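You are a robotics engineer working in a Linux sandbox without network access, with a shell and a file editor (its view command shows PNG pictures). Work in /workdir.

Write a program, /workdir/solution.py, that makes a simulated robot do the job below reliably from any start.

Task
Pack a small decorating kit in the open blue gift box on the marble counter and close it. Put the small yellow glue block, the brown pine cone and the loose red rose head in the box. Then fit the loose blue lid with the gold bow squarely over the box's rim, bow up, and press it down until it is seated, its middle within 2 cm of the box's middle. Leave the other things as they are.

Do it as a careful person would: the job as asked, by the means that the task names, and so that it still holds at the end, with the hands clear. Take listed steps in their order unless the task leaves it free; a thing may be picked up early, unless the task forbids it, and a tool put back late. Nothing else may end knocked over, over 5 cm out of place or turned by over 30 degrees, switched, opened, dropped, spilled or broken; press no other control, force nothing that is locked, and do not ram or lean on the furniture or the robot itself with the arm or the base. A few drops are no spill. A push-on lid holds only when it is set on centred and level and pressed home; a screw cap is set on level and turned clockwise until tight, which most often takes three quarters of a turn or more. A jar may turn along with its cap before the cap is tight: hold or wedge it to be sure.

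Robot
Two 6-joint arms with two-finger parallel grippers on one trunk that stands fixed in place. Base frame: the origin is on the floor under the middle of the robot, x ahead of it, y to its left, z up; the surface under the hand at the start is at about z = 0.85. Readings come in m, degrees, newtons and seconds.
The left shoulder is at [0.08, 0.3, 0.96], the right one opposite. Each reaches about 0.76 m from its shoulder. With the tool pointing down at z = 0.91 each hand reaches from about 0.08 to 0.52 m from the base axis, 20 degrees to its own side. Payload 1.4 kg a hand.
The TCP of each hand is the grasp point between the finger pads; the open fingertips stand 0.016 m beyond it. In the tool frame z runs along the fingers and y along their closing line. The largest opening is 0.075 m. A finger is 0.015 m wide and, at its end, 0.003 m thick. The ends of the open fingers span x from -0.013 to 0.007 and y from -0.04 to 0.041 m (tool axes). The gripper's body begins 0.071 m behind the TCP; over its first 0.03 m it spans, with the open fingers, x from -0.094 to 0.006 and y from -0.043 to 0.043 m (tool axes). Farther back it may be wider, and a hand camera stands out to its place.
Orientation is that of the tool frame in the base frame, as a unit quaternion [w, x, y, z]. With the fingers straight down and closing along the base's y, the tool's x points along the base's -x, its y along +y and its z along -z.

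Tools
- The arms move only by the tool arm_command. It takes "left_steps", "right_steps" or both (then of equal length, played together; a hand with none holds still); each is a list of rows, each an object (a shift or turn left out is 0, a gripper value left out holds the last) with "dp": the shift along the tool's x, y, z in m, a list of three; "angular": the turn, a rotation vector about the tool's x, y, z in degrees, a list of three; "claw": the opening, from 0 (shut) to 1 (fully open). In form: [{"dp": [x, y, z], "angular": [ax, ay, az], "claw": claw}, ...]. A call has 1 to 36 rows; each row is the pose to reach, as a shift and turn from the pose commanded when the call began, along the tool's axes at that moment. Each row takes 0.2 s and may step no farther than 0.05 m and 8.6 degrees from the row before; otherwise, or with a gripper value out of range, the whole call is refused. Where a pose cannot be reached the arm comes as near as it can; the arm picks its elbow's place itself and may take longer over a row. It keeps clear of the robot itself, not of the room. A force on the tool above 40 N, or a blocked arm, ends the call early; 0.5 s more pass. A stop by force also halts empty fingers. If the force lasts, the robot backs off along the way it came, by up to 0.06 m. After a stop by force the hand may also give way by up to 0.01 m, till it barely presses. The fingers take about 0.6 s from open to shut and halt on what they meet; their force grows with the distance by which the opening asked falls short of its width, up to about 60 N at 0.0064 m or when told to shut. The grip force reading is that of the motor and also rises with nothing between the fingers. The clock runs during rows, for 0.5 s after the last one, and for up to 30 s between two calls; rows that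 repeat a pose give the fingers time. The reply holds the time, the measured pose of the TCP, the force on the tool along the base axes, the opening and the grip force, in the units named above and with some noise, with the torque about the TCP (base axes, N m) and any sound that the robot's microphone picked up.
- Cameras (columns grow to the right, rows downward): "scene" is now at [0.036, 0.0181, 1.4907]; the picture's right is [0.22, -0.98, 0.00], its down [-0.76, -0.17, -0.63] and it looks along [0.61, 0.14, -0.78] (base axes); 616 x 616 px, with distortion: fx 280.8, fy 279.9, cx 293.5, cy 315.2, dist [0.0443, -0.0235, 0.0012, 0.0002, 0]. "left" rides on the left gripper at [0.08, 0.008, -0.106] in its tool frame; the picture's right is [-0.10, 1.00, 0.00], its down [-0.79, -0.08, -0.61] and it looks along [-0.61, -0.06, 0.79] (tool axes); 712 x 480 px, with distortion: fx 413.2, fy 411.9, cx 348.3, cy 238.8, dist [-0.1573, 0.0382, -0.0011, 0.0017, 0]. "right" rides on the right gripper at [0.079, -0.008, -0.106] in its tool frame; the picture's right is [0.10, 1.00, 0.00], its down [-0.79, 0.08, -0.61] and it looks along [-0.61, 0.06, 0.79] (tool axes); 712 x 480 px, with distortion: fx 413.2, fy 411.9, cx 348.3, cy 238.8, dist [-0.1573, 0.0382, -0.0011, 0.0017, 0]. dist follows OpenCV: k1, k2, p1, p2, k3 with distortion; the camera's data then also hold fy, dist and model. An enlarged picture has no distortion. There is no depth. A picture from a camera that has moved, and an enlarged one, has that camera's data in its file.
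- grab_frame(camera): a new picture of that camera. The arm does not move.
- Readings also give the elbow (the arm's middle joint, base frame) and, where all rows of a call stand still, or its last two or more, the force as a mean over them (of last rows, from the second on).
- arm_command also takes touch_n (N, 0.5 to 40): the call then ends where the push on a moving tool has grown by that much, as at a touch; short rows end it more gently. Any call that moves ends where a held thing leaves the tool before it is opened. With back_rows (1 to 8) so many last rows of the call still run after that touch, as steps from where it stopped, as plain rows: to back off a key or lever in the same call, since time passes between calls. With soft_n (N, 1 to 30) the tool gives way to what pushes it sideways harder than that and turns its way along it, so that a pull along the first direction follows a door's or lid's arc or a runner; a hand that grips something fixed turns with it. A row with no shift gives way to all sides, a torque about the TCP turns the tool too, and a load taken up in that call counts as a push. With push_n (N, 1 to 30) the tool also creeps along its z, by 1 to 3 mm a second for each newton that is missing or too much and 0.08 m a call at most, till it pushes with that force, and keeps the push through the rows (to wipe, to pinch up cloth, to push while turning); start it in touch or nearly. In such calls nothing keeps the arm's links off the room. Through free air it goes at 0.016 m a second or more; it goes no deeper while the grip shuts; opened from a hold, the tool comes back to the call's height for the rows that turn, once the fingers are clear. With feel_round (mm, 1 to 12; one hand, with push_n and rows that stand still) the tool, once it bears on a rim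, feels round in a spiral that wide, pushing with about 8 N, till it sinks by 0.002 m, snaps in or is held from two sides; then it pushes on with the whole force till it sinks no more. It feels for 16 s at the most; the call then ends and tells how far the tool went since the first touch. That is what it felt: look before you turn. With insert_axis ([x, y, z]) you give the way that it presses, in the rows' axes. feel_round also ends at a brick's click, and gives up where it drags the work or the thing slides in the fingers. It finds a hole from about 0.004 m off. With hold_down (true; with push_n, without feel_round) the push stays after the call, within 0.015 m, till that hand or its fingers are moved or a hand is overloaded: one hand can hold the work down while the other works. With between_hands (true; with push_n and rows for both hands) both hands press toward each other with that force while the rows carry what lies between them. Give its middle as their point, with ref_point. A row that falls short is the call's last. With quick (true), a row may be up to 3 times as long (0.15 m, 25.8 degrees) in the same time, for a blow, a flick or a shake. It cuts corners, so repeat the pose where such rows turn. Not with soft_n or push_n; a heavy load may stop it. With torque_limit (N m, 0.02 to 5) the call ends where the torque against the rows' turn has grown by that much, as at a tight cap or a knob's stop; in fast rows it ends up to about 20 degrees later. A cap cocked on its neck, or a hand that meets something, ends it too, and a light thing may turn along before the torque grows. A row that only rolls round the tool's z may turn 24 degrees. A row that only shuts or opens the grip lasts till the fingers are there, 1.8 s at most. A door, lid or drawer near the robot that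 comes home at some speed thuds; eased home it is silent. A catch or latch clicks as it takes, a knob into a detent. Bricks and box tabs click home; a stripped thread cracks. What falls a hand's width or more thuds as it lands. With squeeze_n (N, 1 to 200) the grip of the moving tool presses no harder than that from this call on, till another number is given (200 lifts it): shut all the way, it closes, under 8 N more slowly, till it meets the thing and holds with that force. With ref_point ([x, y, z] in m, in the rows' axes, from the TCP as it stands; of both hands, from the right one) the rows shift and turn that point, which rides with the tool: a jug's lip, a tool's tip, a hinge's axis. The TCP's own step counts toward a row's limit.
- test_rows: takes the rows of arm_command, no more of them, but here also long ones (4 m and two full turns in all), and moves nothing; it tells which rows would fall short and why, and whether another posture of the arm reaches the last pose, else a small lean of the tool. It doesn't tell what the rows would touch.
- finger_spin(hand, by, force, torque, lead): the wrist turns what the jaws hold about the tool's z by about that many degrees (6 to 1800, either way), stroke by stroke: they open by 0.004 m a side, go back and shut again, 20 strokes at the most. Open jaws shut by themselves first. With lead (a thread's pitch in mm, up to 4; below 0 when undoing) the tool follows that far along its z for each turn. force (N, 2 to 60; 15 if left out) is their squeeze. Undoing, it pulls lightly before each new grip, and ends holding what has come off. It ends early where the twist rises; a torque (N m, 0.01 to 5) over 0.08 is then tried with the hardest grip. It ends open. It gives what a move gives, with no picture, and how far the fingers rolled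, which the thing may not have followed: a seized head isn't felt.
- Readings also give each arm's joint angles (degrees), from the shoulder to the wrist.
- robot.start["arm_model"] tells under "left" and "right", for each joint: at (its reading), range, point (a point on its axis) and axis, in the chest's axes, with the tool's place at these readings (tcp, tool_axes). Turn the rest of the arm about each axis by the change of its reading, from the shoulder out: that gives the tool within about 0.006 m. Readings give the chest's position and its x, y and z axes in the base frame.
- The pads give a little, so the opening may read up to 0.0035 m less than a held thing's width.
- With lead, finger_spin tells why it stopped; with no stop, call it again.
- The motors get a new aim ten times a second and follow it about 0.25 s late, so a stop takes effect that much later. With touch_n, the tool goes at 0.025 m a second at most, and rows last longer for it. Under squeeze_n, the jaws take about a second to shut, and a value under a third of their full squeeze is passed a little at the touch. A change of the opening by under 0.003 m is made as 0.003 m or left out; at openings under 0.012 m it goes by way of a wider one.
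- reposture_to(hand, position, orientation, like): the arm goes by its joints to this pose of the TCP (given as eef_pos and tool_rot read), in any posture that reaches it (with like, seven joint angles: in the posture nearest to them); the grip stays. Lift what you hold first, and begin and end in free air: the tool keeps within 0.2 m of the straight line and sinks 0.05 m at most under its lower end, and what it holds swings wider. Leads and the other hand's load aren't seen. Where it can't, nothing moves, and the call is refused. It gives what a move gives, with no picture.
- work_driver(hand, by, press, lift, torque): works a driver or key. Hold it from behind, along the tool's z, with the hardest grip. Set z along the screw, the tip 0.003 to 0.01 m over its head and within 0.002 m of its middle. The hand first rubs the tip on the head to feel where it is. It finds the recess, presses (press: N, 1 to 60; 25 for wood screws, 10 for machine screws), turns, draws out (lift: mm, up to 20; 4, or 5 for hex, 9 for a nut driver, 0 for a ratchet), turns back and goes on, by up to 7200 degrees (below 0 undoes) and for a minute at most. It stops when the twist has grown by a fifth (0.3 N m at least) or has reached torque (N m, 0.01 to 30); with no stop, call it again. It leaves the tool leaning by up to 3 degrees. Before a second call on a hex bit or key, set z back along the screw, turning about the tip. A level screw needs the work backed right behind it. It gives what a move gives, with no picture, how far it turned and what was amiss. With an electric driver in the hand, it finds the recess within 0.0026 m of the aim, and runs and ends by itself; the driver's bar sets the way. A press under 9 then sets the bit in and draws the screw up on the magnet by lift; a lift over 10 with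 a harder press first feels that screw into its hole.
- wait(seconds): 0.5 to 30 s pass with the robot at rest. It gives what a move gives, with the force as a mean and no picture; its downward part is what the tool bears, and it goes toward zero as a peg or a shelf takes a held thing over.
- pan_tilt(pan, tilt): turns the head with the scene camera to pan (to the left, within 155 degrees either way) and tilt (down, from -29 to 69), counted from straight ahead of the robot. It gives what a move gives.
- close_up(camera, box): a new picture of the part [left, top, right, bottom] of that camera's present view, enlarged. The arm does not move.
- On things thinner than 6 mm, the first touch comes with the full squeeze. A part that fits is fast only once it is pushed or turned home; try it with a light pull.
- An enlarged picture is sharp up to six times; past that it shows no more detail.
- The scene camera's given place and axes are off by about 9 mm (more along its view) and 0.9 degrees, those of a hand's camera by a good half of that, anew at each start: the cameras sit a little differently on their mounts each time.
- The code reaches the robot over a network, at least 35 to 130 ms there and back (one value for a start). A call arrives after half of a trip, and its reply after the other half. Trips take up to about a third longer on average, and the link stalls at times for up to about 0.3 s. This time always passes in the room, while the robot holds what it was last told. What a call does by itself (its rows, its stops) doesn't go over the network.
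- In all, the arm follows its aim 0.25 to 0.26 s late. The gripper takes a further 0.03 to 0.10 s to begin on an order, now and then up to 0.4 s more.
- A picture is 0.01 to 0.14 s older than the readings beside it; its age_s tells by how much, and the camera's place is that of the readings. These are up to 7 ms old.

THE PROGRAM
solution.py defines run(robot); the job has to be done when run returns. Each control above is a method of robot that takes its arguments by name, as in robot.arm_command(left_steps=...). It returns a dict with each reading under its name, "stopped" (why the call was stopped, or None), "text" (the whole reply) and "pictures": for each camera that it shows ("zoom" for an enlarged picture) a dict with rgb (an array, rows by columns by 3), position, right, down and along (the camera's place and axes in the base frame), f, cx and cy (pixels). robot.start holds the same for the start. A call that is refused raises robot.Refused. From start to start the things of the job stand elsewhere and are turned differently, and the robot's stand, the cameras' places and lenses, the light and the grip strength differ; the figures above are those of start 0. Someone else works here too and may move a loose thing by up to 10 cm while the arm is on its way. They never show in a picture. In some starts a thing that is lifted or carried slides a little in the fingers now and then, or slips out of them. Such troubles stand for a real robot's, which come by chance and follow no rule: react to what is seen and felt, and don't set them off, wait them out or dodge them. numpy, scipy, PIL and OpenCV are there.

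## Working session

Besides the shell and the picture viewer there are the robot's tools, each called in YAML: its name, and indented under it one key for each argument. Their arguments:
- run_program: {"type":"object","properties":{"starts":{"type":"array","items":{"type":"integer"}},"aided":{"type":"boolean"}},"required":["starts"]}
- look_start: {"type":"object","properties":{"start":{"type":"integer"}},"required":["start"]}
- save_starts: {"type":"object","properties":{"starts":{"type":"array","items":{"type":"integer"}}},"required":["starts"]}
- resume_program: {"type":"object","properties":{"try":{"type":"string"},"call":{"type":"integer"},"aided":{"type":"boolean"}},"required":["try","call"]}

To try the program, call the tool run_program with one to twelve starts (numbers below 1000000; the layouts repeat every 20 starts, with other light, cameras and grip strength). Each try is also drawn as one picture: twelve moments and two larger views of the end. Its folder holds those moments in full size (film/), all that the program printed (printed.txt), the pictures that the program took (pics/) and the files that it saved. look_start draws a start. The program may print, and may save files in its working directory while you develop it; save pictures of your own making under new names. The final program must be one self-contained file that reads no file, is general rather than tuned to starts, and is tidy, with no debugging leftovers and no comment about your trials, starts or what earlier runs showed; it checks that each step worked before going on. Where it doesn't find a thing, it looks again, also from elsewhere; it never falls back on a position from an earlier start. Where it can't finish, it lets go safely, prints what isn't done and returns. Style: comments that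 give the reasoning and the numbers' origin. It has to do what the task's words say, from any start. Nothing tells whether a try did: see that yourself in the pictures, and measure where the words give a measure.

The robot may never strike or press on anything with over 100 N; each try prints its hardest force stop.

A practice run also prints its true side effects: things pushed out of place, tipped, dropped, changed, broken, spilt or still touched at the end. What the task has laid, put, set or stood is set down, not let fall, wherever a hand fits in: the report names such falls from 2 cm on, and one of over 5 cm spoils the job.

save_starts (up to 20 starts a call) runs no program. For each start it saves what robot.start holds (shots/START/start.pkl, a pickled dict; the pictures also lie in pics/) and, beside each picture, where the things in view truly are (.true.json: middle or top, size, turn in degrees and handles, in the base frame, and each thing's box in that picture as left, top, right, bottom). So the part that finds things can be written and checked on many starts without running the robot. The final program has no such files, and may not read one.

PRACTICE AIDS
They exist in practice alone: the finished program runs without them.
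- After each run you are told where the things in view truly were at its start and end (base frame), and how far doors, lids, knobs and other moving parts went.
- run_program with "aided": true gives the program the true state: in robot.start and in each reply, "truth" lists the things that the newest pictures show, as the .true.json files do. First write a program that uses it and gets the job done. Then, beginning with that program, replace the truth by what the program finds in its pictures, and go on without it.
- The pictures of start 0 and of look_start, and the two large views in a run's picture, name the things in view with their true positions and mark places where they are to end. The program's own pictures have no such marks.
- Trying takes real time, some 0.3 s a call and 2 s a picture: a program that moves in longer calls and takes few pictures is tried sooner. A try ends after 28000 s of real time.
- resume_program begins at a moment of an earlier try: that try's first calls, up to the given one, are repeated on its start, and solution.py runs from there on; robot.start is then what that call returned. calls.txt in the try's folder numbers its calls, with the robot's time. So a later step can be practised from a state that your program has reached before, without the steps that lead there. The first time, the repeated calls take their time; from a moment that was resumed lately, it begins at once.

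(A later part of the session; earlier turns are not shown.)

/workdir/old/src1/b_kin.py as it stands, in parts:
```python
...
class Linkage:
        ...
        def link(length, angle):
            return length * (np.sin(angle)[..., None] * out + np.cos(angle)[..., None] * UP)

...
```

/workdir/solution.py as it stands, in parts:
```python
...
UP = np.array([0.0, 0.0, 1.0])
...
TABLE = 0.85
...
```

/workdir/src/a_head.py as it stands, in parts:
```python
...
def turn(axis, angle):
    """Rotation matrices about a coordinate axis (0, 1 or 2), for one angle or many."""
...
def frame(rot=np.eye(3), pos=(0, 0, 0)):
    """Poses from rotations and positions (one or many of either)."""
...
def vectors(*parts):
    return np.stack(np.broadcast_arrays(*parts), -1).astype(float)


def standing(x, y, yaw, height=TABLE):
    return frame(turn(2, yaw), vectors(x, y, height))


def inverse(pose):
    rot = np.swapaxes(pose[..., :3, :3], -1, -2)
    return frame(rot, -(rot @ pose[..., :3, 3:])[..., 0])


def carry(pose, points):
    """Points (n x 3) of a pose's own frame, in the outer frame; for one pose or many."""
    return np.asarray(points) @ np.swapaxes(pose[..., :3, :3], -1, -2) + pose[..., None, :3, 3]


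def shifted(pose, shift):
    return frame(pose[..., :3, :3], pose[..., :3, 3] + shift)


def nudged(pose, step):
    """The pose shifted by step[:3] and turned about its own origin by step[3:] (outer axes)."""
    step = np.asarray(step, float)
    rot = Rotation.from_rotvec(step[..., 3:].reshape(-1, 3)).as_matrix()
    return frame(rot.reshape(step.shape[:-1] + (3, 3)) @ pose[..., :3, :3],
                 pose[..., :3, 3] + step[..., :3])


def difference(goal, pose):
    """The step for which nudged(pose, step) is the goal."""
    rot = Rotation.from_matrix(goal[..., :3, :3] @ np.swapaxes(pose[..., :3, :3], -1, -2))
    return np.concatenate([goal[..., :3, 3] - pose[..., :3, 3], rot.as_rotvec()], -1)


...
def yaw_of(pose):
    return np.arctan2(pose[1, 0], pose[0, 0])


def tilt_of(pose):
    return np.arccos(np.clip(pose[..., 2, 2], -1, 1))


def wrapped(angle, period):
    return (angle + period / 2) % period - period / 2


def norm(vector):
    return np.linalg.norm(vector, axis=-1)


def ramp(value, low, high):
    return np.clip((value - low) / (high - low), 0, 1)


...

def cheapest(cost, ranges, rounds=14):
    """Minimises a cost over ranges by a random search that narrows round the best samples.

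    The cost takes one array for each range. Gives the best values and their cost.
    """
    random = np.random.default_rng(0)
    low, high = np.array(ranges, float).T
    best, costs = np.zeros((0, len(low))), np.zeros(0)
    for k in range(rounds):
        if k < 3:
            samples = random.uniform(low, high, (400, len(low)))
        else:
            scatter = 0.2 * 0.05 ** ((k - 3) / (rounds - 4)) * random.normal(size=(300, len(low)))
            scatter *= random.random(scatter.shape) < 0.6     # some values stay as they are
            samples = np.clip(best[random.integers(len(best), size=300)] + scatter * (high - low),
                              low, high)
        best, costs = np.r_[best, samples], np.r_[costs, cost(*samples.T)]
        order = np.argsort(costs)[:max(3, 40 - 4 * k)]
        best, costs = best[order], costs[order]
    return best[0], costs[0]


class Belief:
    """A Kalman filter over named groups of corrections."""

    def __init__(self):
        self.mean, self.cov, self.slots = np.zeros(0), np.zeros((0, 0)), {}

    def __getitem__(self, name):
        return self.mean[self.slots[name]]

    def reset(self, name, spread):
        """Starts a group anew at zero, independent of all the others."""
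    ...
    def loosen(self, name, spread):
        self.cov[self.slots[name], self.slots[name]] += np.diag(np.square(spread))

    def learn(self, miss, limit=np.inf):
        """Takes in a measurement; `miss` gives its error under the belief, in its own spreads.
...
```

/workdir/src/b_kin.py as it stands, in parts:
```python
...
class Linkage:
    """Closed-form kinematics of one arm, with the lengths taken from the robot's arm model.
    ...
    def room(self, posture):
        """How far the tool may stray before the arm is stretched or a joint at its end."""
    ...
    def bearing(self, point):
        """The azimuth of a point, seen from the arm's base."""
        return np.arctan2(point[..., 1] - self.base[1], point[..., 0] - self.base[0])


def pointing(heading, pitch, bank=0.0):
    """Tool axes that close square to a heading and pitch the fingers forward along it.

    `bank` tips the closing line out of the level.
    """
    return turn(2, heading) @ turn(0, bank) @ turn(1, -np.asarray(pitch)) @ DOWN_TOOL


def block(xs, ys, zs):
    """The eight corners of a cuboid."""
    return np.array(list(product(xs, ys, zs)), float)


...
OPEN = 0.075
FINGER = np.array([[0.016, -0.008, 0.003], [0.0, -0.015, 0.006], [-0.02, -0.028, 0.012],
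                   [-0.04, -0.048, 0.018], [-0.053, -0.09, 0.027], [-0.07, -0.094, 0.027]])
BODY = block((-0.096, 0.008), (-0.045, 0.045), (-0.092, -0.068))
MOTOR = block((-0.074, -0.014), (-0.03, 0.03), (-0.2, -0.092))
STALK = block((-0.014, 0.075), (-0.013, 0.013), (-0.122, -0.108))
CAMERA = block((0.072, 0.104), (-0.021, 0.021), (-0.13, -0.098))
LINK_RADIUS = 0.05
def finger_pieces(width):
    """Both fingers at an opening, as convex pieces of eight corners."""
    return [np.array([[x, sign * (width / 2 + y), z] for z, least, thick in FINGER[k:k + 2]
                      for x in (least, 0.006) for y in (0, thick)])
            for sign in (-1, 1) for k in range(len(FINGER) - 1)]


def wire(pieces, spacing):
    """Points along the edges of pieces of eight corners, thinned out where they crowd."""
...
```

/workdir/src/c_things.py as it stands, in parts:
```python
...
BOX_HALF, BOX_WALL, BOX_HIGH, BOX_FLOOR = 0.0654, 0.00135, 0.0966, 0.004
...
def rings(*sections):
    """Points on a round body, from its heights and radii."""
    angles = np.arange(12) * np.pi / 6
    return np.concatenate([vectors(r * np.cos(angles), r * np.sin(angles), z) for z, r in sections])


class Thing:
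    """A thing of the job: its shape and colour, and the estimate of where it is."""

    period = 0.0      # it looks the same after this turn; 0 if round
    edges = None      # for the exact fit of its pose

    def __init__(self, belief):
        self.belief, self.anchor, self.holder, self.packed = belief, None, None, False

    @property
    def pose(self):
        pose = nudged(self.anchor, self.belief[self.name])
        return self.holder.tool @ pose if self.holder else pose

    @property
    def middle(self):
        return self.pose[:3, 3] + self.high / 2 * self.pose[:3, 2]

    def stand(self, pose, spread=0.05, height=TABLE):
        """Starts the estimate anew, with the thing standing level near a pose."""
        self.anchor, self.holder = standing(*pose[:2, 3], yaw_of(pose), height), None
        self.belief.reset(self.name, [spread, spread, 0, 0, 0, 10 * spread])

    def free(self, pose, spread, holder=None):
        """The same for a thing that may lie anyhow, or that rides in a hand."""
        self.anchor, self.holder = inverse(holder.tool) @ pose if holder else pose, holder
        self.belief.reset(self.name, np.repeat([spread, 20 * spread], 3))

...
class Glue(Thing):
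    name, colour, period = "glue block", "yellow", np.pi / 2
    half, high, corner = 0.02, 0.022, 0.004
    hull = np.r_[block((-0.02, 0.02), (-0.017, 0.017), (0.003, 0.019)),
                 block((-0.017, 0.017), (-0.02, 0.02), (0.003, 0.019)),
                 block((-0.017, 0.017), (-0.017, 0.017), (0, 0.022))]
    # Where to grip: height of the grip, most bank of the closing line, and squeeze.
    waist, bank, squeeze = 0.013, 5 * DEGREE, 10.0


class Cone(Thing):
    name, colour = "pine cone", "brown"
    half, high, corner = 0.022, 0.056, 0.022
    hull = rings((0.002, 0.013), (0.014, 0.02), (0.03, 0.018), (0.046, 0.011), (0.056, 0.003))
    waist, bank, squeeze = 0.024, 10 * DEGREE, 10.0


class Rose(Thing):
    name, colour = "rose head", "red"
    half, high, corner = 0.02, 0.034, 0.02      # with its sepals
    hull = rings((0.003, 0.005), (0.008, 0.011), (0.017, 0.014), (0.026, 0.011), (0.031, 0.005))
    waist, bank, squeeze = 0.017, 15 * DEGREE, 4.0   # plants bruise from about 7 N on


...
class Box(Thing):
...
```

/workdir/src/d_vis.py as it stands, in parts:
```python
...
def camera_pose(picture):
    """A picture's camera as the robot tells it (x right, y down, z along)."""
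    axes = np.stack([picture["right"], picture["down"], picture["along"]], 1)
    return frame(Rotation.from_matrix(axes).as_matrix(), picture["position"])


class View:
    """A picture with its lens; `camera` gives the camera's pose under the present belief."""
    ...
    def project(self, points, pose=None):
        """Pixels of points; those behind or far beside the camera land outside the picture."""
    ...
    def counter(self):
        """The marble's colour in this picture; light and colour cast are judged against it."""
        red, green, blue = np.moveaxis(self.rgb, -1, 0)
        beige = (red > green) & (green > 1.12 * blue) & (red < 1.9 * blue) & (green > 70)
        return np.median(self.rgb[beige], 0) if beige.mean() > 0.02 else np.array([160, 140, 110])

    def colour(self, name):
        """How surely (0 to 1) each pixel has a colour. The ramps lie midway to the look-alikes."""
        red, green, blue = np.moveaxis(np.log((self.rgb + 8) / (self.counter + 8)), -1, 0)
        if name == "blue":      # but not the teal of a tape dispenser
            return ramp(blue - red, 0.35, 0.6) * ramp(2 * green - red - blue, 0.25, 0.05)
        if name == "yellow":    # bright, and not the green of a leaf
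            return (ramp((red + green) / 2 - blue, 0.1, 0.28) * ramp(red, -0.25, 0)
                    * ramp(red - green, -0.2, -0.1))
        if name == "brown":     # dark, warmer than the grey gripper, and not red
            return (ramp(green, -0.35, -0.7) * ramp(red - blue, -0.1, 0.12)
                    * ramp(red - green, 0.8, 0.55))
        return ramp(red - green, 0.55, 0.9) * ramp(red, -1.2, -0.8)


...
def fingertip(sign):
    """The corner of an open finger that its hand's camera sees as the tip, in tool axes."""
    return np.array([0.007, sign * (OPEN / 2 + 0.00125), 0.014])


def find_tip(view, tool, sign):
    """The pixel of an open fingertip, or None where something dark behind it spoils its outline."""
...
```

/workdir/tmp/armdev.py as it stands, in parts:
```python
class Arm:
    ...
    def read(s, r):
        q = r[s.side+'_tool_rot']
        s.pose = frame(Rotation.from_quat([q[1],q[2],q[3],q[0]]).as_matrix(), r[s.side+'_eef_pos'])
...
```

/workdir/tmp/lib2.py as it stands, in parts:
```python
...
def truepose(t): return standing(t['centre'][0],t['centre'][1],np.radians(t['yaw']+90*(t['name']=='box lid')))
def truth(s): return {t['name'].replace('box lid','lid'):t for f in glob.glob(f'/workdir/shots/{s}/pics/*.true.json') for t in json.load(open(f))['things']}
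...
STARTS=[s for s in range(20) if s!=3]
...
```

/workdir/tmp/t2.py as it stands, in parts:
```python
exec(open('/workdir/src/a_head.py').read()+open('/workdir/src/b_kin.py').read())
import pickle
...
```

View /workdir/tmp/m.png

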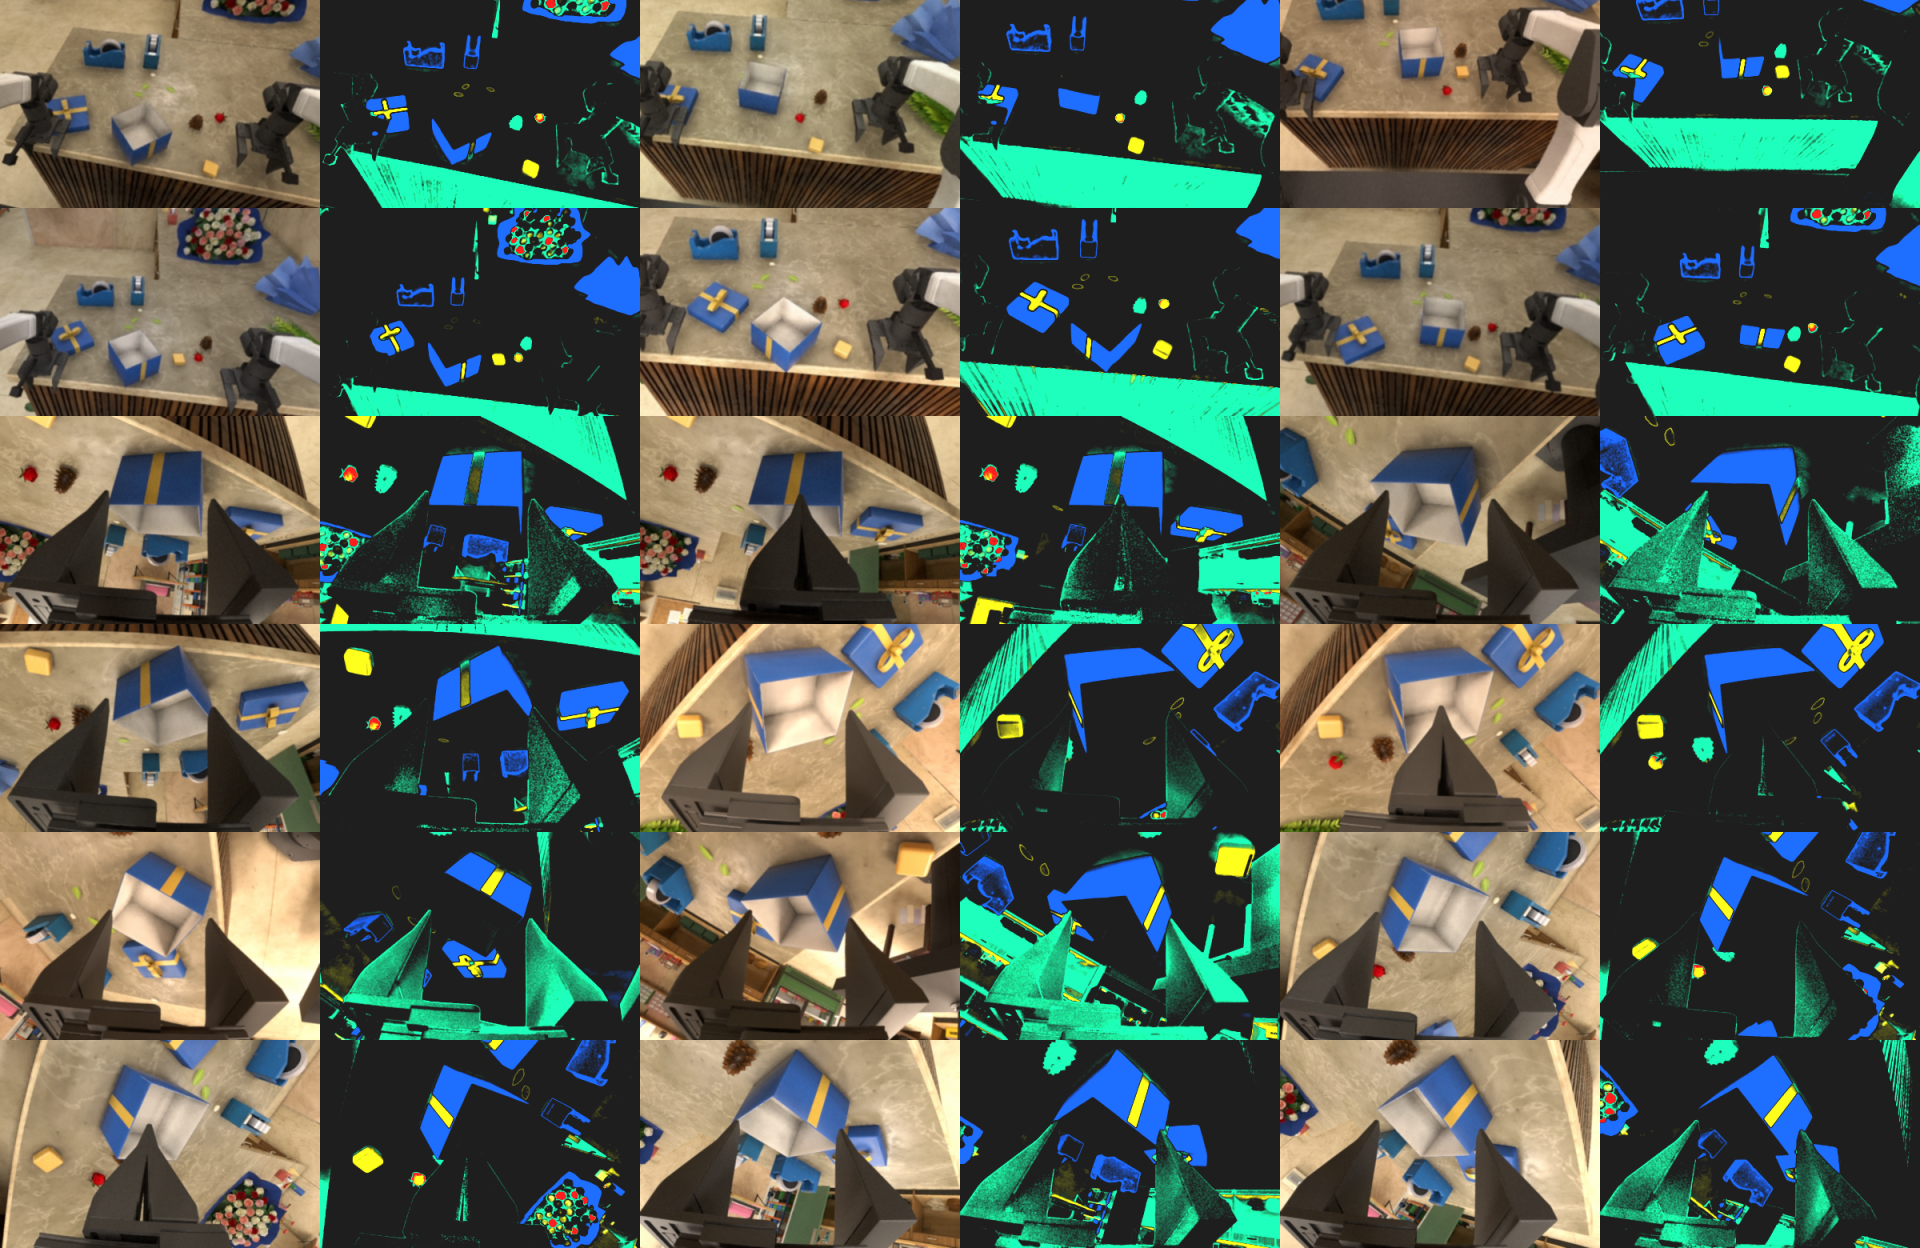

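```bash
cd /workdir && python - <<'E'
import re
p='src/d_vis.py'; s=open(p).read()
s=s.replace('''        if name == "yellow":    # bright, and not the green of a leaf
            return (ramp((red + green) / 2 - blue, 0.1, 0.28) * ramp(red, -0.25, 0)
                    * ramp(red - green, -0.2, -0.1))''','''        if name == "yellow":    # bright, and neither the green of a leaf nor red
            return (ramp((red + green) / 2 - blue, 0.1, 0.28) * ramp(red, -0.4, -0.15)
                    * ramp(abs(red - green - 0.12), 0.32, 0.22))''')
open(p,'w').write(s)
p='src/b_kin.py'; s=open(p).read()
s=s.replace('''CAMERA = block((0.072, 0.104), (-0.021, 0.021), (-0.13, -0.098))''','''CAMERA = carry(frame(turn(1, -38 * DEGREE), (0.088, 0, -0.116)),
               block((-0.015, 0.015), (-0.022, 0.022), (-0.015, 0.015)))''')
open(p,'w').write(s)
E
cat > src/e_arm.py <<'E'


# ---------------------------------------------------------------- moving an arm

class Trouble(Exception):
    """A step did not work; the message says what was seen or felt."""


class Arm:
    """One arm. Its methods take true poses; the joints' offsets and friction are hidden here."""

    # Friction lets each joint lag this far behind its command, either way.
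    PLAY = np.array([0.15, 0.6, 0.55, 0.45, 0.3, 0.3]) * DEGREE

    def __init__(self, robot, side, belief):
        self.robot, self.side, self.belief = robot, side, belief
        self.link = Linkage(robot.start, side)
        self.take(robot.start)
        self.command, self.play, self.bias = self.read, np.zeros(6), np.zeros(6)
        self.eye = inverse(self.read) @ camera_pose(robot.start["pictures"][side])
        self.load, self.tips = None, {-1: [], 1: []}
        # The spreads cover the errors that the robot's description gives.
        belief.reset(side, np.r_[np.array([1, 1.5, 1.5, 3, 2.5, 2.5]) * DEGREE, [0.004] * 3])
        belief.reset(side + " eye", np.repeat([0.004, 0.4 * DEGREE], 3))

    def take(self, reply):
        rot = Rotation.from_quat(np.roll(reply[self.side + "_tool_rot"], -1)).as_matrix()
        self.read = frame(rot, reply[self.side + "_eef_pos"])
        self.width = reply[self.side + "_width"]

    def pose(self, posture):
        """The true tool pose at a posture as the motors read it."""
        error = self.belief[self.side]
        return shifted(self.link.pose(posture + error[:6]), error[6:])

    def posture(self, pose):
        """The posture that the motors read at a true tool pose."""
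        error = self.belief[self.side]
        return self.link.posture(shifted(pose, -error[6:])) - error[:6]

    @property
    def tool(self):
        return self.pose(self.link.posture(self.read))

    @property
    def mount(self):
        return nudged(self.eye, self.belief[self.side + " eye"])

    def pieces(self):
        """The hand and the arm as convex pieces in the base frame."""
        tool, joints = self.tool, self.link.joints(self.link.posture(self.read))
        ball = block(*[(-LINK_RADIUS, LINK_RADIUS)] * 3)
        return ([carry(tool, piece) for piece in finger_pieces(self.width) + [BODY]],
                [carry(tool, piece) for piece in (MOTOR, STALK, CAMERA)]
                + [np.r_[first + ball, last + ball] for first, last in zip(joints, joints[1:])])

    def view(self, picture=None):
        """A picture from the hand's camera. The first ones also show where that really sits."""
        picture = picture or self.robot.grab_frame(camera=self.side)["pictures"][self.side]
        posture = self.link.posture(camera_pose(picture) @ inverse(self.eye))
        view = View(picture, lambda: self.pose(posture) @ self.mount)
        for sign, found in self.tips.items():
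            if self.width > OPEN - 0.001 and len(found) < 2:
                pixel = find_tip(view, self.pose(posture), sign)
                found += [] if pixel is None else [pixel]
                if len(found) == 2 and norm(found[0] - found[1]) > 2:    # one of them is wrong
                    del found[0]
                elif len(found) == 2:
                    self.belief.learn(lambda: view.project(fingertip(sign), self.mount) - pixel, 5)
        return view

    def send(self, commands, claw=None, **options):
        """Plays commanded poses as rows. Gives the reason if the robot stopped early."""
        for first in range(0, len(commands), 36):
            part = commands[first:first + 36]
            steps = difference(inverse(self.command) @ part, np.eye(4))
            rows = [{"dp": step[:3].tolist(), "angular": np.degrees(step[3:]).tolist()}
                    for step in steps]
            if claw is not None:
                rows[0]["claw"] = claw
            self.reply = self.robot.arm_command(**{self.side + "_steps": rows}, **options)
            self.take(self.reply)
            self.command = part[-1]
            if self.reply["stopped"] or "out of reach" in self.reply["text"]:
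                self.command = self.link.pose(self.link.posture(self.read) + self.play + self.bias)
                return self.reply["stopped"] or "a pose was out of reach"
        return None

    def move(self, poses, pace=0.03, **options):
        """Goes through poses, at most `pace` metres a row, easing in and out.

        A joint that reverses gets its play added to the command, so the tool stays on the way.
        """
        marks = np.r_[[self.link.posture(self.read)], self.posture(np.reshape(poses, (-1, 4, 4)))]
        way = self.link.pose(marks)
        steps = difference(way[1:], way[:-1])
        at = np.r_[0, np.cumsum(np.maximum(norm(steps[:, :3]) / pace, norm(steps[:, 3:]) / 0.1))]
        for count in range(int(1.5 * at[-1]) + 2, 400):
            eased = at[-1] * (1 - np.cos(np.linspace(0, np.pi, count + 1))) / 2
            postures = np.stack([np.interp(eased, at, joint) for joint in marks.T], 1)
            plays = [self.play]
            for step in np.diff(postures, axis=0):
                plays.append(np.clip(plays[-1] + 6 * step, -self.PLAY, self.PLAY))
            commands = self.link.pose((postures + plays + self.bias)[1:])
            steps = difference(commands, np.r_[[self.command], commands[:-1]])
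            if norm(steps[:, :3]).max() < 0.048 and norm(steps[:, 3:]).max() < 8 * DEGREE:
                break
        self.play = plays[-1]
        stopped = self.send(np.r_[commands, commands[-1:]], **options)
        now = self.link.posture(self.read)
        if not stopped:
            # What lag is left is play in a joint that hardly moved, and sag in the others.
            lag = self.link.posture(self.command) - now
            self.play = np.where(abs(now - marks[0]) > DEGREE, self.play,
                                 np.clip(lag - self.bias, -self.PLAY, self.PLAY))
            self.bias = np.clip(lag - self.play, -2 * DEGREE, 2 * DEGREE)
        # The joints' offsets drift a little with the posture.
        self.belief.loosen(self.side, np.sqrt(abs(now - marks[0]).max())
                           * np.r_[[0.25 * DEGREE] * 6, [0.0008] * 3])
        return stopped

    def go(self, poses, pace=0.03, **options):
        """A move that has to get through."""
        stopped = self.move(poses, pace, **options)
        if stopped:
            raise Trouble(f"the {self.side} arm stopped: {stopped}")

    def settle(self, goal, within=0.0015):
        for _ in range(4):
            error = difference(goal, self.tool)
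            if norm(error[:3]) + 0.03 * norm(error[3:]) < within:
                break
            self.go(goal)

    def open(self, width=OPEN):
        self.send(np.array([self.command] * 2), claw=min(width / OPEN, 1.0))

    def shut(self, squeeze):
        """Closes until the fingers have come to rest."""
        for _ in range(4):
            before = self.width
            self.send(np.array([self.command] * 3), claw=0.0, squeeze_n=squeeze)
            if abs(self.width - before) < 0.001:
                break
E
cat > src/f_plan.py <<'E'


# ---------------------------------------------------------------- planning

FINGER_POINTS = wire(finger_pieces(0.002), 0.015)
BODY_POINTS = wire([BODY], 0.02)
OUTER_POINTS = wire([MOTOR, STALK, CAMERA], 0.025)
RISE = 0.125        # a way up from a grip is this high, which takes a load over the box's rim
WAY = np.array([0, 0.1, 0.22, 0.36, 0.5, 0.65, 0.8, 1])


def away(link, poses, amount, lift, back, side, lean):
    """Poses moved up, back toward the arm's base and sideways, and leant outward, by an amount."""
    outward = turn(2, link.bearing(poses[..., :3, 3]))
    shift = outward @ vectors(-back * amount, side * amount, lift * amount)[..., None]
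    rot = outward @ turn(1, -lean * amount) @ np.swapaxes(outward, -1, -2)
    return frame(rot @ poses[..., :3, :3], poses[..., :3, 3] + shift[..., 0])


def way_up(link, pose, back, side, lean):
    """The way from a grip into free air, for one grip or many.

    It begins square to the closing line, so that the fingers slide past what lies between them.
    """
    pose = pose[..., None, :, :]
    way = away(link, pose, WAY, RISE, *(np.asarray(part)[..., None] for part in (back, side, lean)))
    closing = pose[..., :3, 1]
    across = np.sum((way - pose)[..., :3, 3] * closing, -1) * ramp(WAY, 0.7, 0.25)
    return shifted(way, -across[..., None] * closing)


class Planner:
    """Chooses poses and ways for an arm, among the things as they are now believed to stand.

    Costs are about 1 for a mild drawback; one over FAILS means a touch or a pose out of reach.
    """

    FAILS = 12

    def __init__(self, arm, things):
        self.arm, self.link = arm, arm.link
        self.solids = {}
        for thing in things:
            if thing.anchor is not None and not thing.holder:
                top = carry(thing.pose, thing.hull)[:, 2].max()
                self.solids[thing.name] = (thing.pose, [thing.half] * 2, thing.corner, top)
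                if isinstance(thing, Lid):
                    self.solids["bow"] = (thing.pose, [0.015, 0.043], 0.01, top + 0.023)
        # The other things on the counter are not modelled. They stand round the working area,
        # so all that lies 0.11 m beyond or beside the job's things counts as 0.1 m high.
        x, y = np.array([thing.middle[:2] for thing in things if thing.anchor is not None]).T
        for name, place in (("far", (x.max() + 0.61, 0)), ("right", (0.85, y.min() - 0.61)),
                            ("left", (0.85, y.max() + 0.65))):
            self.solids[name] = (standing(*place, 0), [0.5, 0.5], 0.0, TABLE + 0.1)

    def gap(self, points, skip=(), inside=False):
        """The least distance of points from the solids; with `inside`, the box is hollow.

        The counter's height is known far better than the rest, so it gets 8 mm of credit.
        """
        x, y, z = np.moveaxis(np.float32(points), -1, 0)
        gap = z - np.float32(TABLE + inside * BOX_FLOOR - 0.008)
        for name, (pose, half, corner, top) in self.solids.items():
            hollow = inside and name == Box.name
            if name in skip:
                continue
            near = z < top + 0.03
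            if not hollow:
                size = norm(half) + 0.03
                near &= (abs(x - float(pose[0, 3])) < size) & (abs(y - float(pose[1, 3])) < size)
            local = np.c_[x[near] - pose[0, 3], y[near] - pose[1, 3]] @ turn(2, yaw_of(pose))[:2, :2]
            u, v = (abs(local) - half + corner).T
            flat = np.where((u > 0) & (v > 0), np.hypot(u, v), np.maximum(u, v)) - corner
            flat, over = -flat - BOX_WALL if hollow else flat, z[near] - top
            gap[near] = np.minimum(gap[near], np.where(
                (flat > 0) & (over > 0), np.hypot(flat, over), np.maximum(flat, over)))
        return gap.min(-1)

    def strain(self, way, width, load=None, held=None, skip=(), inside=False, wanted=0.012):
        """The cost of each pose on ways, for coming near things or the ends of the arm's range.

        `held` is the pose of the load in the tool's axes; `skip` names solids that may be touched.
        """
        spread = np.sign(FINGER_POINTS) * [0, 0.5, 0]
        fingers = FINGER_POINTS + spread * (np.asarray(width)[..., None, None, None] - 0.002)
        postures = self.arm.posture(way)
        gaps = [self.gap(carry(way, fingers), skip, inside),
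                self.gap(carry(way, BODY_POINTS), skip, inside),
                self.gap(carry(way, OUTER_POINTS)),
                self.gap(self.link.joints(postures)[..., 2:, :] - LINK_RADIUS * UP)]
        if load:
            points = carry(way @ held[..., None, :, :], load.bulk) + load.credit * UP
            gaps.append(self.gap(points, skip, inside))
        # Either term is 9 where nothing is left to spare.
        return (np.square(3 * np.maximum(1 - np.min(gaps, 0) / wanted, 0))
                + np.square(3 * np.maximum(1 - self.link.room(postures) / 0.015, 0)))

    def route(self, goal):
        """A way from the tool to a goal: straight in the joints, with a hump where one is needed."""
        arm, along_way = self.arm, np.linspace(0, 1, 17)
        first, last = arm.posture(arm.tool), arm.posture(goal)
        straight = arm.pose(first + (1 - np.cos(np.pi * along_way))[:, None] / 2 * (last - first))
        hump = np.sin(np.pi * along_way)
        held = inverse(arm.tool) @ arm.load.pose if arm.load else None

        def ways(lift, back, lean):
            return away(self.link, straight, hump, lift[:, None], back[:, None], 0, lean[:, None])

        def cost(lift, back, lean):
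            strain = self.strain(ways(lift, back, lean), arm.width, arm.load, held, wanted=0.025)
            # The ends are given, so only what is worse than they are counts.
            allowed = np.maximum(strain[:, :1] * (1 - along_way) ** 4, strain[:, -1:] * along_way ** 4)
            return np.maximum(strain - allowed, 0).max(1) + 5 * (lift + abs(back)) + abs(lean)

        if cost(*np.zeros((3, 1)))[0] < 0.3:
            return straight
        best, least = cheapest(cost, [(0, 0.15), (-0.03, 0.12), (-0.3, 0.6)], 6)
        if least > self.FAILS:
            raise Trouble(f"the {arm.side} arm has no free way")
        return ways(*best[:, None])[0]

    def lookout(self, point, slant):
        """A pose from which the hand's camera sees a point past the fingers.

        The hand is turned by about `slant` from the arm's plane.
        """
        def poses(turned, pitch, bank, distance):
            rot = pointing(self.link.bearing(point) + turned, pitch, bank)
            return frame(rot, point - (rot @ vectors(-0.033, 0, distance)[..., None])[..., 0])

        def cost(turned, pitch, bank, distance):
            strain = self.strain(poses(turned, pitch, bank, distance)[:, None], OPEN, wanted=0.04)
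            return (strain[:, 0] + 4 * ((turned - slant) ** 2 + (pitch - 0.25) ** 2 + bank ** 2)
                    + 10 * distance)

        return poses(*cheapest(cost, [(-1.3, 1.3), (-0.3, 1.1), (-0.6, 0.6), (0.14, 0.25)], 8)[0])

    # A way up is chosen by how far it goes back and sideways, and how much the hand leans out.
    WAY_RANGES = [(-0.02, 0.11), (-0.04, 0.04), (-0.1, 0.35)]

    def picks(self, item, turned, pitch, bank, width, back, side, lean):
        """Ways up from grips on an item, and their costs."""
        heading = self.link.bearing(item.middle) + turned
        if item.period:
            heading = heading - wrapped(heading - yaw_of(item.pose), item.period)
        rot = pointing(heading, pitch, bank)
        # The middle of the pads goes to the item's waist, if the tips then clear the counter.
        point = np.r_[item.middle[:2], item.pose[2, 3] + item.waist] - rot @ [-0.003, 0, 0.004]
        tips = (rot[:, 2] * [0.006, 1, 0.016]).T
        lowest = point[:, 2] - abs(tips[0]) - abs(tips[1]) * width / 2 + tips[2]
        point[:, 2] += np.maximum(item.pose[2, 3] + 0.004 - lowest, 0)
        way = way_up(self.link, frame(rot, point), back, side, lean)
        cost = (self.strain(way, width, skip=[item.name]).max(1) + 0.4 * (turned**2 + pitch**2)
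                + 0.5 * (bank / item.bank) ** 2 + ((OPEN - width) / 0.015) ** 2
                + 100 * (side**2 + (back - RISE * np.sin(pitch)) ** 2) + 3 * lean**2)
        return way, cost

    def drops(self, item, box, held, u, v, turned, tip, bank, fall, back, side, lean):
        """Ways up from places in the box for an item with a given hold, and their costs."""
        upright = np.swapaxes(held[..., :3, :3], -1, -2)       # the tool, if the item stands
        heading = np.arctan2(upright[..., 1, 1], upright[..., 0, 1]) - np.pi / 2
        rot = (turn(2, self.link.bearing(box.middle) + turned) @ turn(0, bank) @ turn(1, -tip)
               @ turn(2, -heading))
        sunk = (item.hull @ rot[:, 2].T).min(0)
        place = carry(box.pose, vectors(u, v, BOX_FLOOR + fall - sunk))
        way = way_up(self.link, frame(rot, place) @ inverse(held), back, side, lean)
        # The places farthest from the shoulder are filled first: they get shut in later.
        nearness = norm(box.middle[:2] - self.link.base[:2]) + 0.05 - norm(
            place[:, :2] - self.link.base[:2])
        cost = (self.strain(way, item.width + 0.01, item, held, [item.name], True).max(1)
                + 25 * nearness + 40 * (0.04 - np.minimum(abs(u), abs(v))) + 0.2 * turned**2
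                + (tip**2 + bank**2) / item.lean**2 + (fall / 0.006) ** 2 + 3 * lean**2
                + 50 * (side**2 + back**2))
        return way, cost

    def drop_ranges(self, item):
        # A fall of 20 mm no longer counts as setting down; 12 mm leaves room for error.
        return [(-0.042, 0.042), (-0.042, 0.042), (-1.9, 1.9), (-item.lean, 2 * item.lean),
                (-item.lean, item.lean), (0, 0.012)] + self.WAY_RANGES

    def pick(self, item, box):
        """The way up from a grip that also lets the item into the box; its opening and cost."""
        ranges = [(-1.9, 1.9), (-0.3, 0.95), (-item.bank, item.bank),
                  (2 * item.half + 0.012, OPEN)] + self.WAY_RANGES

        def cost(*values):
            way, taking = self.picks(item, *values[:7])
            return taking + self.drops(item, box, inverse(way[:, 0]) @ item.pose, *values[7:])[1]

        best, least = cheapest(cost, ranges + self.drop_ranges(item), 22)
        way, taking = self.picks(item, *best[:7, None])
        return way[0], best[3], taking[0], least

    def drop(self, item, box):
        """The way up from the best place in the box for the item in the hand, and its cost."""
        held = inverse(self.arm.tool) @ item.pose
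        best, least = cheapest(lambda *values: self.drops(item, box, held, *values)[1],
                               self.drop_ranges(item), 18)
        self.last = best
        return self.drops(item, box, held, *best[:, None])[0][0], least
E
python - <<'E'
p='/workdir/src/c_things.py'; s=open(p).read()
s=s.replace('''    edges = None      # for the exact fit of its pose
''','''    edges = None      # for the exact fit of its pose
    credit = 0.0
''')
s=s.replace('''    # Where to grip: height of the grip, most bank of the closing line, and squeeze.
    waist, bank, squeeze = 0.013, 5 * DEGREE, 10.0''','''    bulk = hull
    # Its width between the fingers, the height of the grip, the most bank of the closing line,
    # the tilt from which it rights itself when let go, and the squeeze.
    width, waist, bank, lean, squeeze = 0.04, 0.013, 5 * DEGREE, 12 * DEGREE, 10.0''')
s=s.replace('''    waist, bank, squeeze = 0.024, 10 * DEGREE, 10.0''','''    bulk = rings((0.002, 0.02), (0.03, 0.022), (0.056, 0.012))
    width, waist, bank, lean, squeeze = 0.042, 0.024, 10 * DEGREE, 6 * DEGREE, 10.0''')
s=s.replace('''    waist, bank, squeeze = 0.017, 15 * DEGREE, 4.0   # plants bruise from about 7 N on''','''    bulk = rings((0.003, 0.015), (0.017, 0.02), (0.034, 0.015))
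    width, waist, bank, lean, squeeze = 0.034, 0.017, 15 * DEGREE, 20 * DEGREE, 4.0''')
open(p,'w').write(s)
E
cat > tmp/t17.py <<'E'
exec(open('/workdir/tmp/lib2.py').read())
class Fake:
    def __init__(s,n): s.start=pickle.load(open(f'/workdir/shots/{n}/start.pkl','rb'))
def world(s):
    b=Belief(); r=Fake(s); tr=truth(s); T=[c(b) for c in (Box,Lid,Glue,Cone,Rose)]
    for t in T: t.stand(truepose(tr[t.name]))
    return Arm(r,'left',b),Arm(r,'right',b),T
if __name__=='__main__':
  print(len(FINGER_POINTS),len(BODY_POINTS),len(OUTER_POINTS))
  for s in [int(a) for a in sys.argv[1:]] or STARTS:
    L,R,T=world(s); box=T[0]
    for it in sorted(T[2:],key=lambda t:norm(t.middle[:2]-R.link.base[:2])):
        t0=time.time(); P=Planner(R,T); way,w,ct,c=P.pick(it,box); t1=time.time()
        R.read=way[0]; it.free(it.pose,.001,R); R.load=it
        P=Planner(R,T); w2,c2=P.drop(it,box); v=P.last; held=inverse(R.tool)@it.pose
        st=P.strain(w2,it.width+.01,it,held,[it.name],True).max()
        print('%2d %-10s pick %.1f (%.1f) w %.0f tilt %.0f roll %4.0f| drop %.1f strain %.1f uv %s turn/tip/bank %s fall %.0f way %s room %.0f | %.1fs %.1fs'%(s,it.name,ct,c,w*1000,180-np.degrees(tilt_of(way[0])),np.degrees(R.posture(way[0])[5]),c2,st,(v[:2]*1000).round(),np.degrees(v[2:5]).round(),v[5]*1000,(v[6:]*[1000,1000,57]).round(),1000*R.link.room(R.posture(w2)).min(),t1-t0,time.time()-t1))
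        it.stand(w2[0]@held,height=TABLE+BOX_FLOOR); R.load=None
E
python tmp/t17.py 0 8 17
```

```text
132 48 84
 0 glue block pick 0.3 (2.9) w 74 tilt 27 roll  -36| drop 2.6 strain 0.2 uv [ 4. 29.] turn/tip/bank [-2.  4. -3.] fall 2 way [24. 31. -5.] room 15 | 3.9s 2.0s
 0 pine cone  pick 0.2 (4.2) w 70 tilt 16 roll    8| drop 4.1 strain 0.2 uv [  5. -24.] turn/tip/bank [-3. -1. -1.] fall 3 way [ -9. -38.  18.] room 55 | 4.9s 2.0s
 0 rose head  pick 1.0 (7.4) w 71 tilt 32 roll   -3| drop 7.7 strain 5.4 uv [-42.  34.] turn/tip/bank [-82. -14.   3.] fall 5 way [58.  1. -4.] room 15 | 4.2s 1.5s
 8 glue block pick 0.5 (3.4) w 71 tilt 36 roll    6| drop 2.7 strain 0.3 uv [ 11. -20.] turn/tip/bank [-21.   3.   6.] fall 2 way [ -0. -30.  10.] room 14 | 4.3s 2.1s
 8 rose head  pick 1.1 (13.9) w 64 tilt 14 roll  -58| drop 12.1 strain 8.0 uv [ 7. 15.] turn/tip/bank [-24.  13.   6.] fall 5 way [ 7. -0.  8.] room 3 | 5.0s 1.9s
 8 pine cone  pick 0.9 (19.5) w 71 tilt 44 roll  -43| drop 15.2 strain 9.7 uv [-28. -29.] turn/tip/bank [-50.   5.  -4.] fall 10 way [27. 17. 10.] room 14 | 5.2s 1.9s
17 glue block pick 1.0 (6.3) w 69 tilt 40 roll  -55| drop 5.4 strain 1.5 uv [ 18. -20.] turn/tip/bank [-15.   5.   7.] fall 8 way [41. 14.  7.] room 13 | 3.9s 1.5s
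17 rose head  pick 1.5 (16.4) w 61 tilt 40 roll  -22| drop 13.8 strain 8.1 uv [-15. -41.] turn/tip/bank [-23.  13.   9.] fall 11 way [ 26. -33.  13.] room 13 | 4.5s 1.6s
17 pine cone  pick 2.1 (21.9) w 62 tilt 49 roll   -4| drop 19.1 strain 16.6 uv [ 19. -19.] turn/tip/bank [ 3. -0. -2.] fall 5 way [32.  7. 16.] room 17 | 4.0s 1.8s
```

```bash
cd /workdir && python - <<'E'
p='/workdir/src/a_head.py'; s=open(p).read()
a=s.index('def cheapest'); b=s.index('class Belief')
s=s[:a]+'''def cheapest(cost, ranges, rounds):
    """Minimises a cost over ranges by differential evolution; gives the values and their cost.

    The cost takes one array of samples for each range.
    """
    random = np.random.default_rng(0)
    low, high = np.array(ranges, float).T
    samples = random.uniform(low, high, (15 * rounds, len(low)))
    costs = cost(*samples.T)
    for k in range(rounds):
        order = np.argsort(costs)[:int(120 - 85 * k / rounds)]
        samples, costs = samples[order], costs[order]
        leader, first, second = (samples[random.integers(count, size=len(samples))]
                                 for count in (len(samples) // 5, len(samples), len(samples)))
        step = (leader - samples + first - second) * random.uniform(0.3, 0.9, (len(samples), 1))
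        trials = np.clip(samples + step * (random.random(step.shape) < 0.8), low, high)
        trial_costs = cost(*trials.T)
        better = trial_costs < costs
        samples[better], costs[better] = trials[better], trial_costs[better]
    return samples[costs.argmin()], costs.min()


'''+s[b:]
open(p,'w').write(s)
p='/workdir/src/b_kin.py'; s=open(p).read()
s=s.replace("[-0.04, -0.048, 0.018], [-0.053, -0.09, 0.027], [-0.07, -0.094, 0.027]])","[-0.04, -0.048, 0.018], [-0.054, -0.09, 0.023], [-0.07, -0.094, 0.023]])")
open(p,'w').write(s)
p='/workdir/src/f_plan.py'; s=open(p).read()
s=s.replace('''        cost = (self.strain(way, item.width + 0.01, item, held, [item.name], True).max(1)
                + 25 * nearness + 40 * (0.04 - np.minimum(abs(u), abs(v))) + 0.2 * turned**2
''','''        cost = (self.strain(way, item.width + 0.008, item, held, [item.name], True, 0.008).max(1)
                + self.waiting * (10 * nearness + 40 * (0.06 - np.hypot(u, v))) + 0.2 * turned**2
''')
s=s.replace('''        self.solids = {}
''','''        self.solids = {}
        self.waiting = sum(not thing.packed for thing in things if not thing.edges) - 1
''')
s=s.replace("[(0, 0.15), (-0.03, 0.12), (-0.3, 0.6)], 6)","[(0, 0.15), (-0.03, 0.12), (-0.3, 0.6)], 8)").replace("(0.14, 0.25)], 8)","(0.14, 0.25)], 20)").replace("self.drop_ranges(item), 22)","self.drop_ranges(item), 70)").replace("self.drop_ranges(item), 18)","self.drop_ranges(item), 60)")
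open(p,'w').write(s)
p='/workdir/tmp/t17.py'; s=open(p).read()
s=s.replace("sorted(T[2:],key=lambda t:norm(t.middle[:2]-R.link.base[:2]))","[T[int(c)] for c in os.environ.get('O','234')]").replace("R.load=None","R.load=None; it.packed=True").replace("st=P.strain(w2,it.width+.01,it,held,[it.name],True).max()","st=P.strain(w2,it.width+.008,it,held,[it.name],True,.008).max()")
open(p,'w').write(s)
E
export OMP_NUM_THREADS=1 OPENBLAS_NUM_THREADS=1; (O=234 python tmp/t17.py 0 8 17 11 15 > tmp/o1.txt &  O=243 python tmp/t17.py 0 8 17 11 15 > tmp/o2.txt; wait); cat tmp/o1.txt tmp/o2.txt
```

```text
130 48 84
 0 glue block pick 0.1 (2.7) w 75 tilt 27 roll  -36| drop 2.5 strain 0.0 uv [11. 35.] turn/tip/bank [-2.  5. -3.] fall 2 way [12. -7.  4.] room 48 | 2.7s 1.2s
 0 pine cone  pick 0.1 (2.0) w 75 tilt 11 roll    4| drop 1.9 strain 0.0 uv [ -9. -32.] turn/tip/bank [-2. -1.  0.] fall 0 way [ 3. -5.  7.] room 15 | 3.2s 1.2s
 0 rose head  pick 0.8 (3.5) w 75 tilt 31 roll   -9| drop 2.1 strain 1.5 uv [-32.   9.] turn/tip/bank [21.  6. -1.] fall 4 way [-6. -6.  3.] room 25 | 3.6s 1.4s
 8 glue block pick 0.2 (3.4) w 75 tilt 36 roll    6| drop 3.2 strain 0.0 uv [ 20. -24.] turn/tip/bank [-21.   4.   5.] fall 2 way [21. -2.  7.] room 15 | 2.6s 2.2s
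 8 pine cone  pick 0.4 (8.0) w 70 tilt 34 roll  -26| drop 7.4 strain 2.5 uv [-12.  13.] turn/tip/bank [-26.  -1.  -0.] fall 9 way [32.  2.  6.] room 13 | 3.4s 1.4s
 8 rose head  pick 0.7 (5.3) w 75 tilt 42 roll  -11| drop 4.1 strain 2.2 uv [-26. -33.] turn/tip/bank [-39.   8.   9.] fall 7 way [  6. -17.  10.] room 14 | 4.8s 1.8s
17 glue block pick 0.7 (5.9) w 75 tilt 37 roll  -55| drop 4.9 strain 0.6 uv [ 23. -21.] turn/tip/bank [-18.   8.   7.] fall 5 way [16.  4.  7.] room 13 | 2.9s 1.3s
17 pine cone  pick 0.6 (10.8) w 70 tilt 48 roll   36| drop 9.8 strain 4.7 uv [-18. -38.] turn/tip/bank [-26.   4.  -0.] fall 12 way [25.  4.  6.] room 10 | 3.5s 1.6s
17 rose head  pick 0.7 (10.8) w 74 tilt 40 roll  -14| drop 9.3 strain 6.1 uv [-11.   4.] turn/tip/bank [-15.   1.  -7.] fall 10 way [ 39. -15.   9.] room 13 | 3.6s 1.7s
11 glue block pick 0.4 (3.7) w 73 tilt 35 roll  -24| drop 3.1 strain 0.1 uv [24. 22.] turn/tip/bank [-38.   5.   5.] fall 1 way [25. -5.  4.] room 18 | 3.2s 1.4s
11 pine cone  pick 0.6 (4.6) w 71 tilt 28 roll   -8| drop 3.6 strain 0.6 uv [-21.  10.] turn/tip/bank [-40.  -4.   3.] fall 2 way [ 23. -15.   8.] room 14 | 3.4s 1.5s
11 rose head  pick 1.1 (9.3) w 74 tilt 43 roll  -56| drop 7.7 strain 3.4 uv [ 32. -15.] turn/tip/bank [-65.   2.  -3.] fall 12 way [25. -6.  7.] room 15 | 3.5s 1.6s
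15 glue block pick 0.5 (4.3) w 75 tilt 37 roll   29| drop 3.7 strain 0.2 uv [20. 30.] turn/tip/bank [-13.   7.   7.] fall 4 way [17.  1.  7.] room 13 | 3.0s 1.3s
15 pine cone  pick 0.5 (7.6) w 73 tilt 45 roll  -13| drop 7.0 strain 3.2 uv [ 26. -22.] turn/tip/bank [-33.   4.   1.] fall 9 way [22. -2.  5.] room 7 | 3.1s 1.8s
15 rose head  pick 0.7 (8.6) w 74 tilt 40 roll   -2| drop 7.5 strain 3.4 uv [-15.   8.] turn/tip/bank [-14.  -4.   1.] fall 12 way [ 9. -6. 11.] room 14 | 3.0s 1.5s
130 48 84
 0 glue block pick 0.1 (2.7) w 75 tilt 27 roll  -36| drop 2.5 strain 0.0 uv [11. 35.] turn/tip/bank [-2.  5. -3.] fall 2 way [12. -7.  4.] room 48 | 2.6s 1.2s
 0 rose head  pick 0.2 (1.9) w 74 tilt 18 roll    3| drop 1.7 strain 0.0 uv [-32. -30.] turn/tip/bank [ 1. -3.  7.] fall 1 way [ 9. -2.  3.] room 17 | 3.0s 1.2s
 0 pine cone  pick 0.5 (1.9) w 75 tilt 23 roll    0| drop 1.1 strain 0.7 uv [ 21. -12.] turn/tip/bank [-29.   1.  -2.] fall 3 way [13.  5.  5.] room 19 | 3.3s 1.4s
 8 glue block pick 0.2 (3.4) w 75 tilt 36 roll    6| drop 3.2 strain 0.0 uv [ 20. -24.] turn/tip/bank [-21.   4.   5.] fall 2 way [21. -2.  7.] room 15 | 2.6s 1.3s
 8 rose head  pick 0.7 (7.6) w 68 tilt 31 roll    1| drop 3.0 strain 0.6 uv [-28. -38.] turn/tip/bank [ 52.  -7. -14.] fall 5 way [40.  4.  5.] room 13 | 3.2s 1.5s
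 8 pine cone  pick 0.8 (5.8) w 73 tilt 32 roll  -21| drop 4.1 strain 2.8 uv [ 8. 18.] turn/tip/bank [-21.  -4.   3.] fall 4 way [24. 10.  6.] room 10 | 3.4s 1.5s
17 glue block pick 0.7 (5.9) w 75 tilt 37 roll  -55| drop 4.9 strain 0.6 uv [ 23. -21.] turn/tip/bank [-18.   8.   7.] fall 5 way [16.  4.  7.] room 13 | 3.3s 1.4s
17 rose head  pick 1.0 (8.3) w 68 tilt 44 roll    1| drop 6.7 strain 3.3 uv [-24. -27.] turn/tip/bank [-22.   8.   4.] fall 8 way [  9. -11.  11.] room 15 | 3.7s 1.6s
17 pine cone  pick 1.5 (14.8) w 61 tilt 43 roll   -5| drop 13.3 strain 11.6 uv [-5. 12.] turn/tip/bank [-14.  -5.  -1.] fall 5 way [12.  8. 12.] room 9 | 4.0s 2.0s
11 glue block pick 0.4 (3.7) w 73 tilt 35 roll  -24| drop 3.1 strain 0.1 uv [24. 22.] turn/tip/bank [-38.   5.   5.] fall 1 way [25. -5.  4.] room 18 | 3.2s 1.4s
11 rose head  pick 0.6 (2.4) w 72 tilt 22 roll  -13| drop 1.6 strain 0.0 uv [-26.  33.] turn/tip/bank [-35.  -0.   9.] fall 1 way [ 18. -18.   9.] room 15 | 3.8s 1.6s
11 pine cone  pick 0.7 (3.0) w 71 tilt 24 roll   -3| drop 1.8 strain 0.6 uv [ 14. -24.] turn/tip/bank [42. -2. -5.] fall 3 way [39. 11.  4.] room 13 | 3.3s 1.7s
15 glue block pick 0.5 (4.3) w 75 tilt 37 roll   29| drop 3.7 strain 0.2 uv [20. 30.] turn/tip/bank [-13.   7.   7.] fall 4 way [17.  1.  7.] room 13 | 3.2s 1.4s
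15 rose head  pick 0.7 (5.0) w 75 tilt 41 roll    0| drop 4.1 strain 1.0 uv [ 30. -17.] turn/tip/bank [-26.   9.  10.] fall 7 way [21. -1.  7.] room 14 | 3.0s 1.4s
15 pine cone  pick 0.7 (8.2) w 72 tilt 38 roll  -10| drop 7.1 strain 6.2 uv [-11.  -3.] turn/tip/bank [-18.  -2.  -2.] fall 5 way [ 25. -11.   6.] room 11 | 3.2s 1.5s
```

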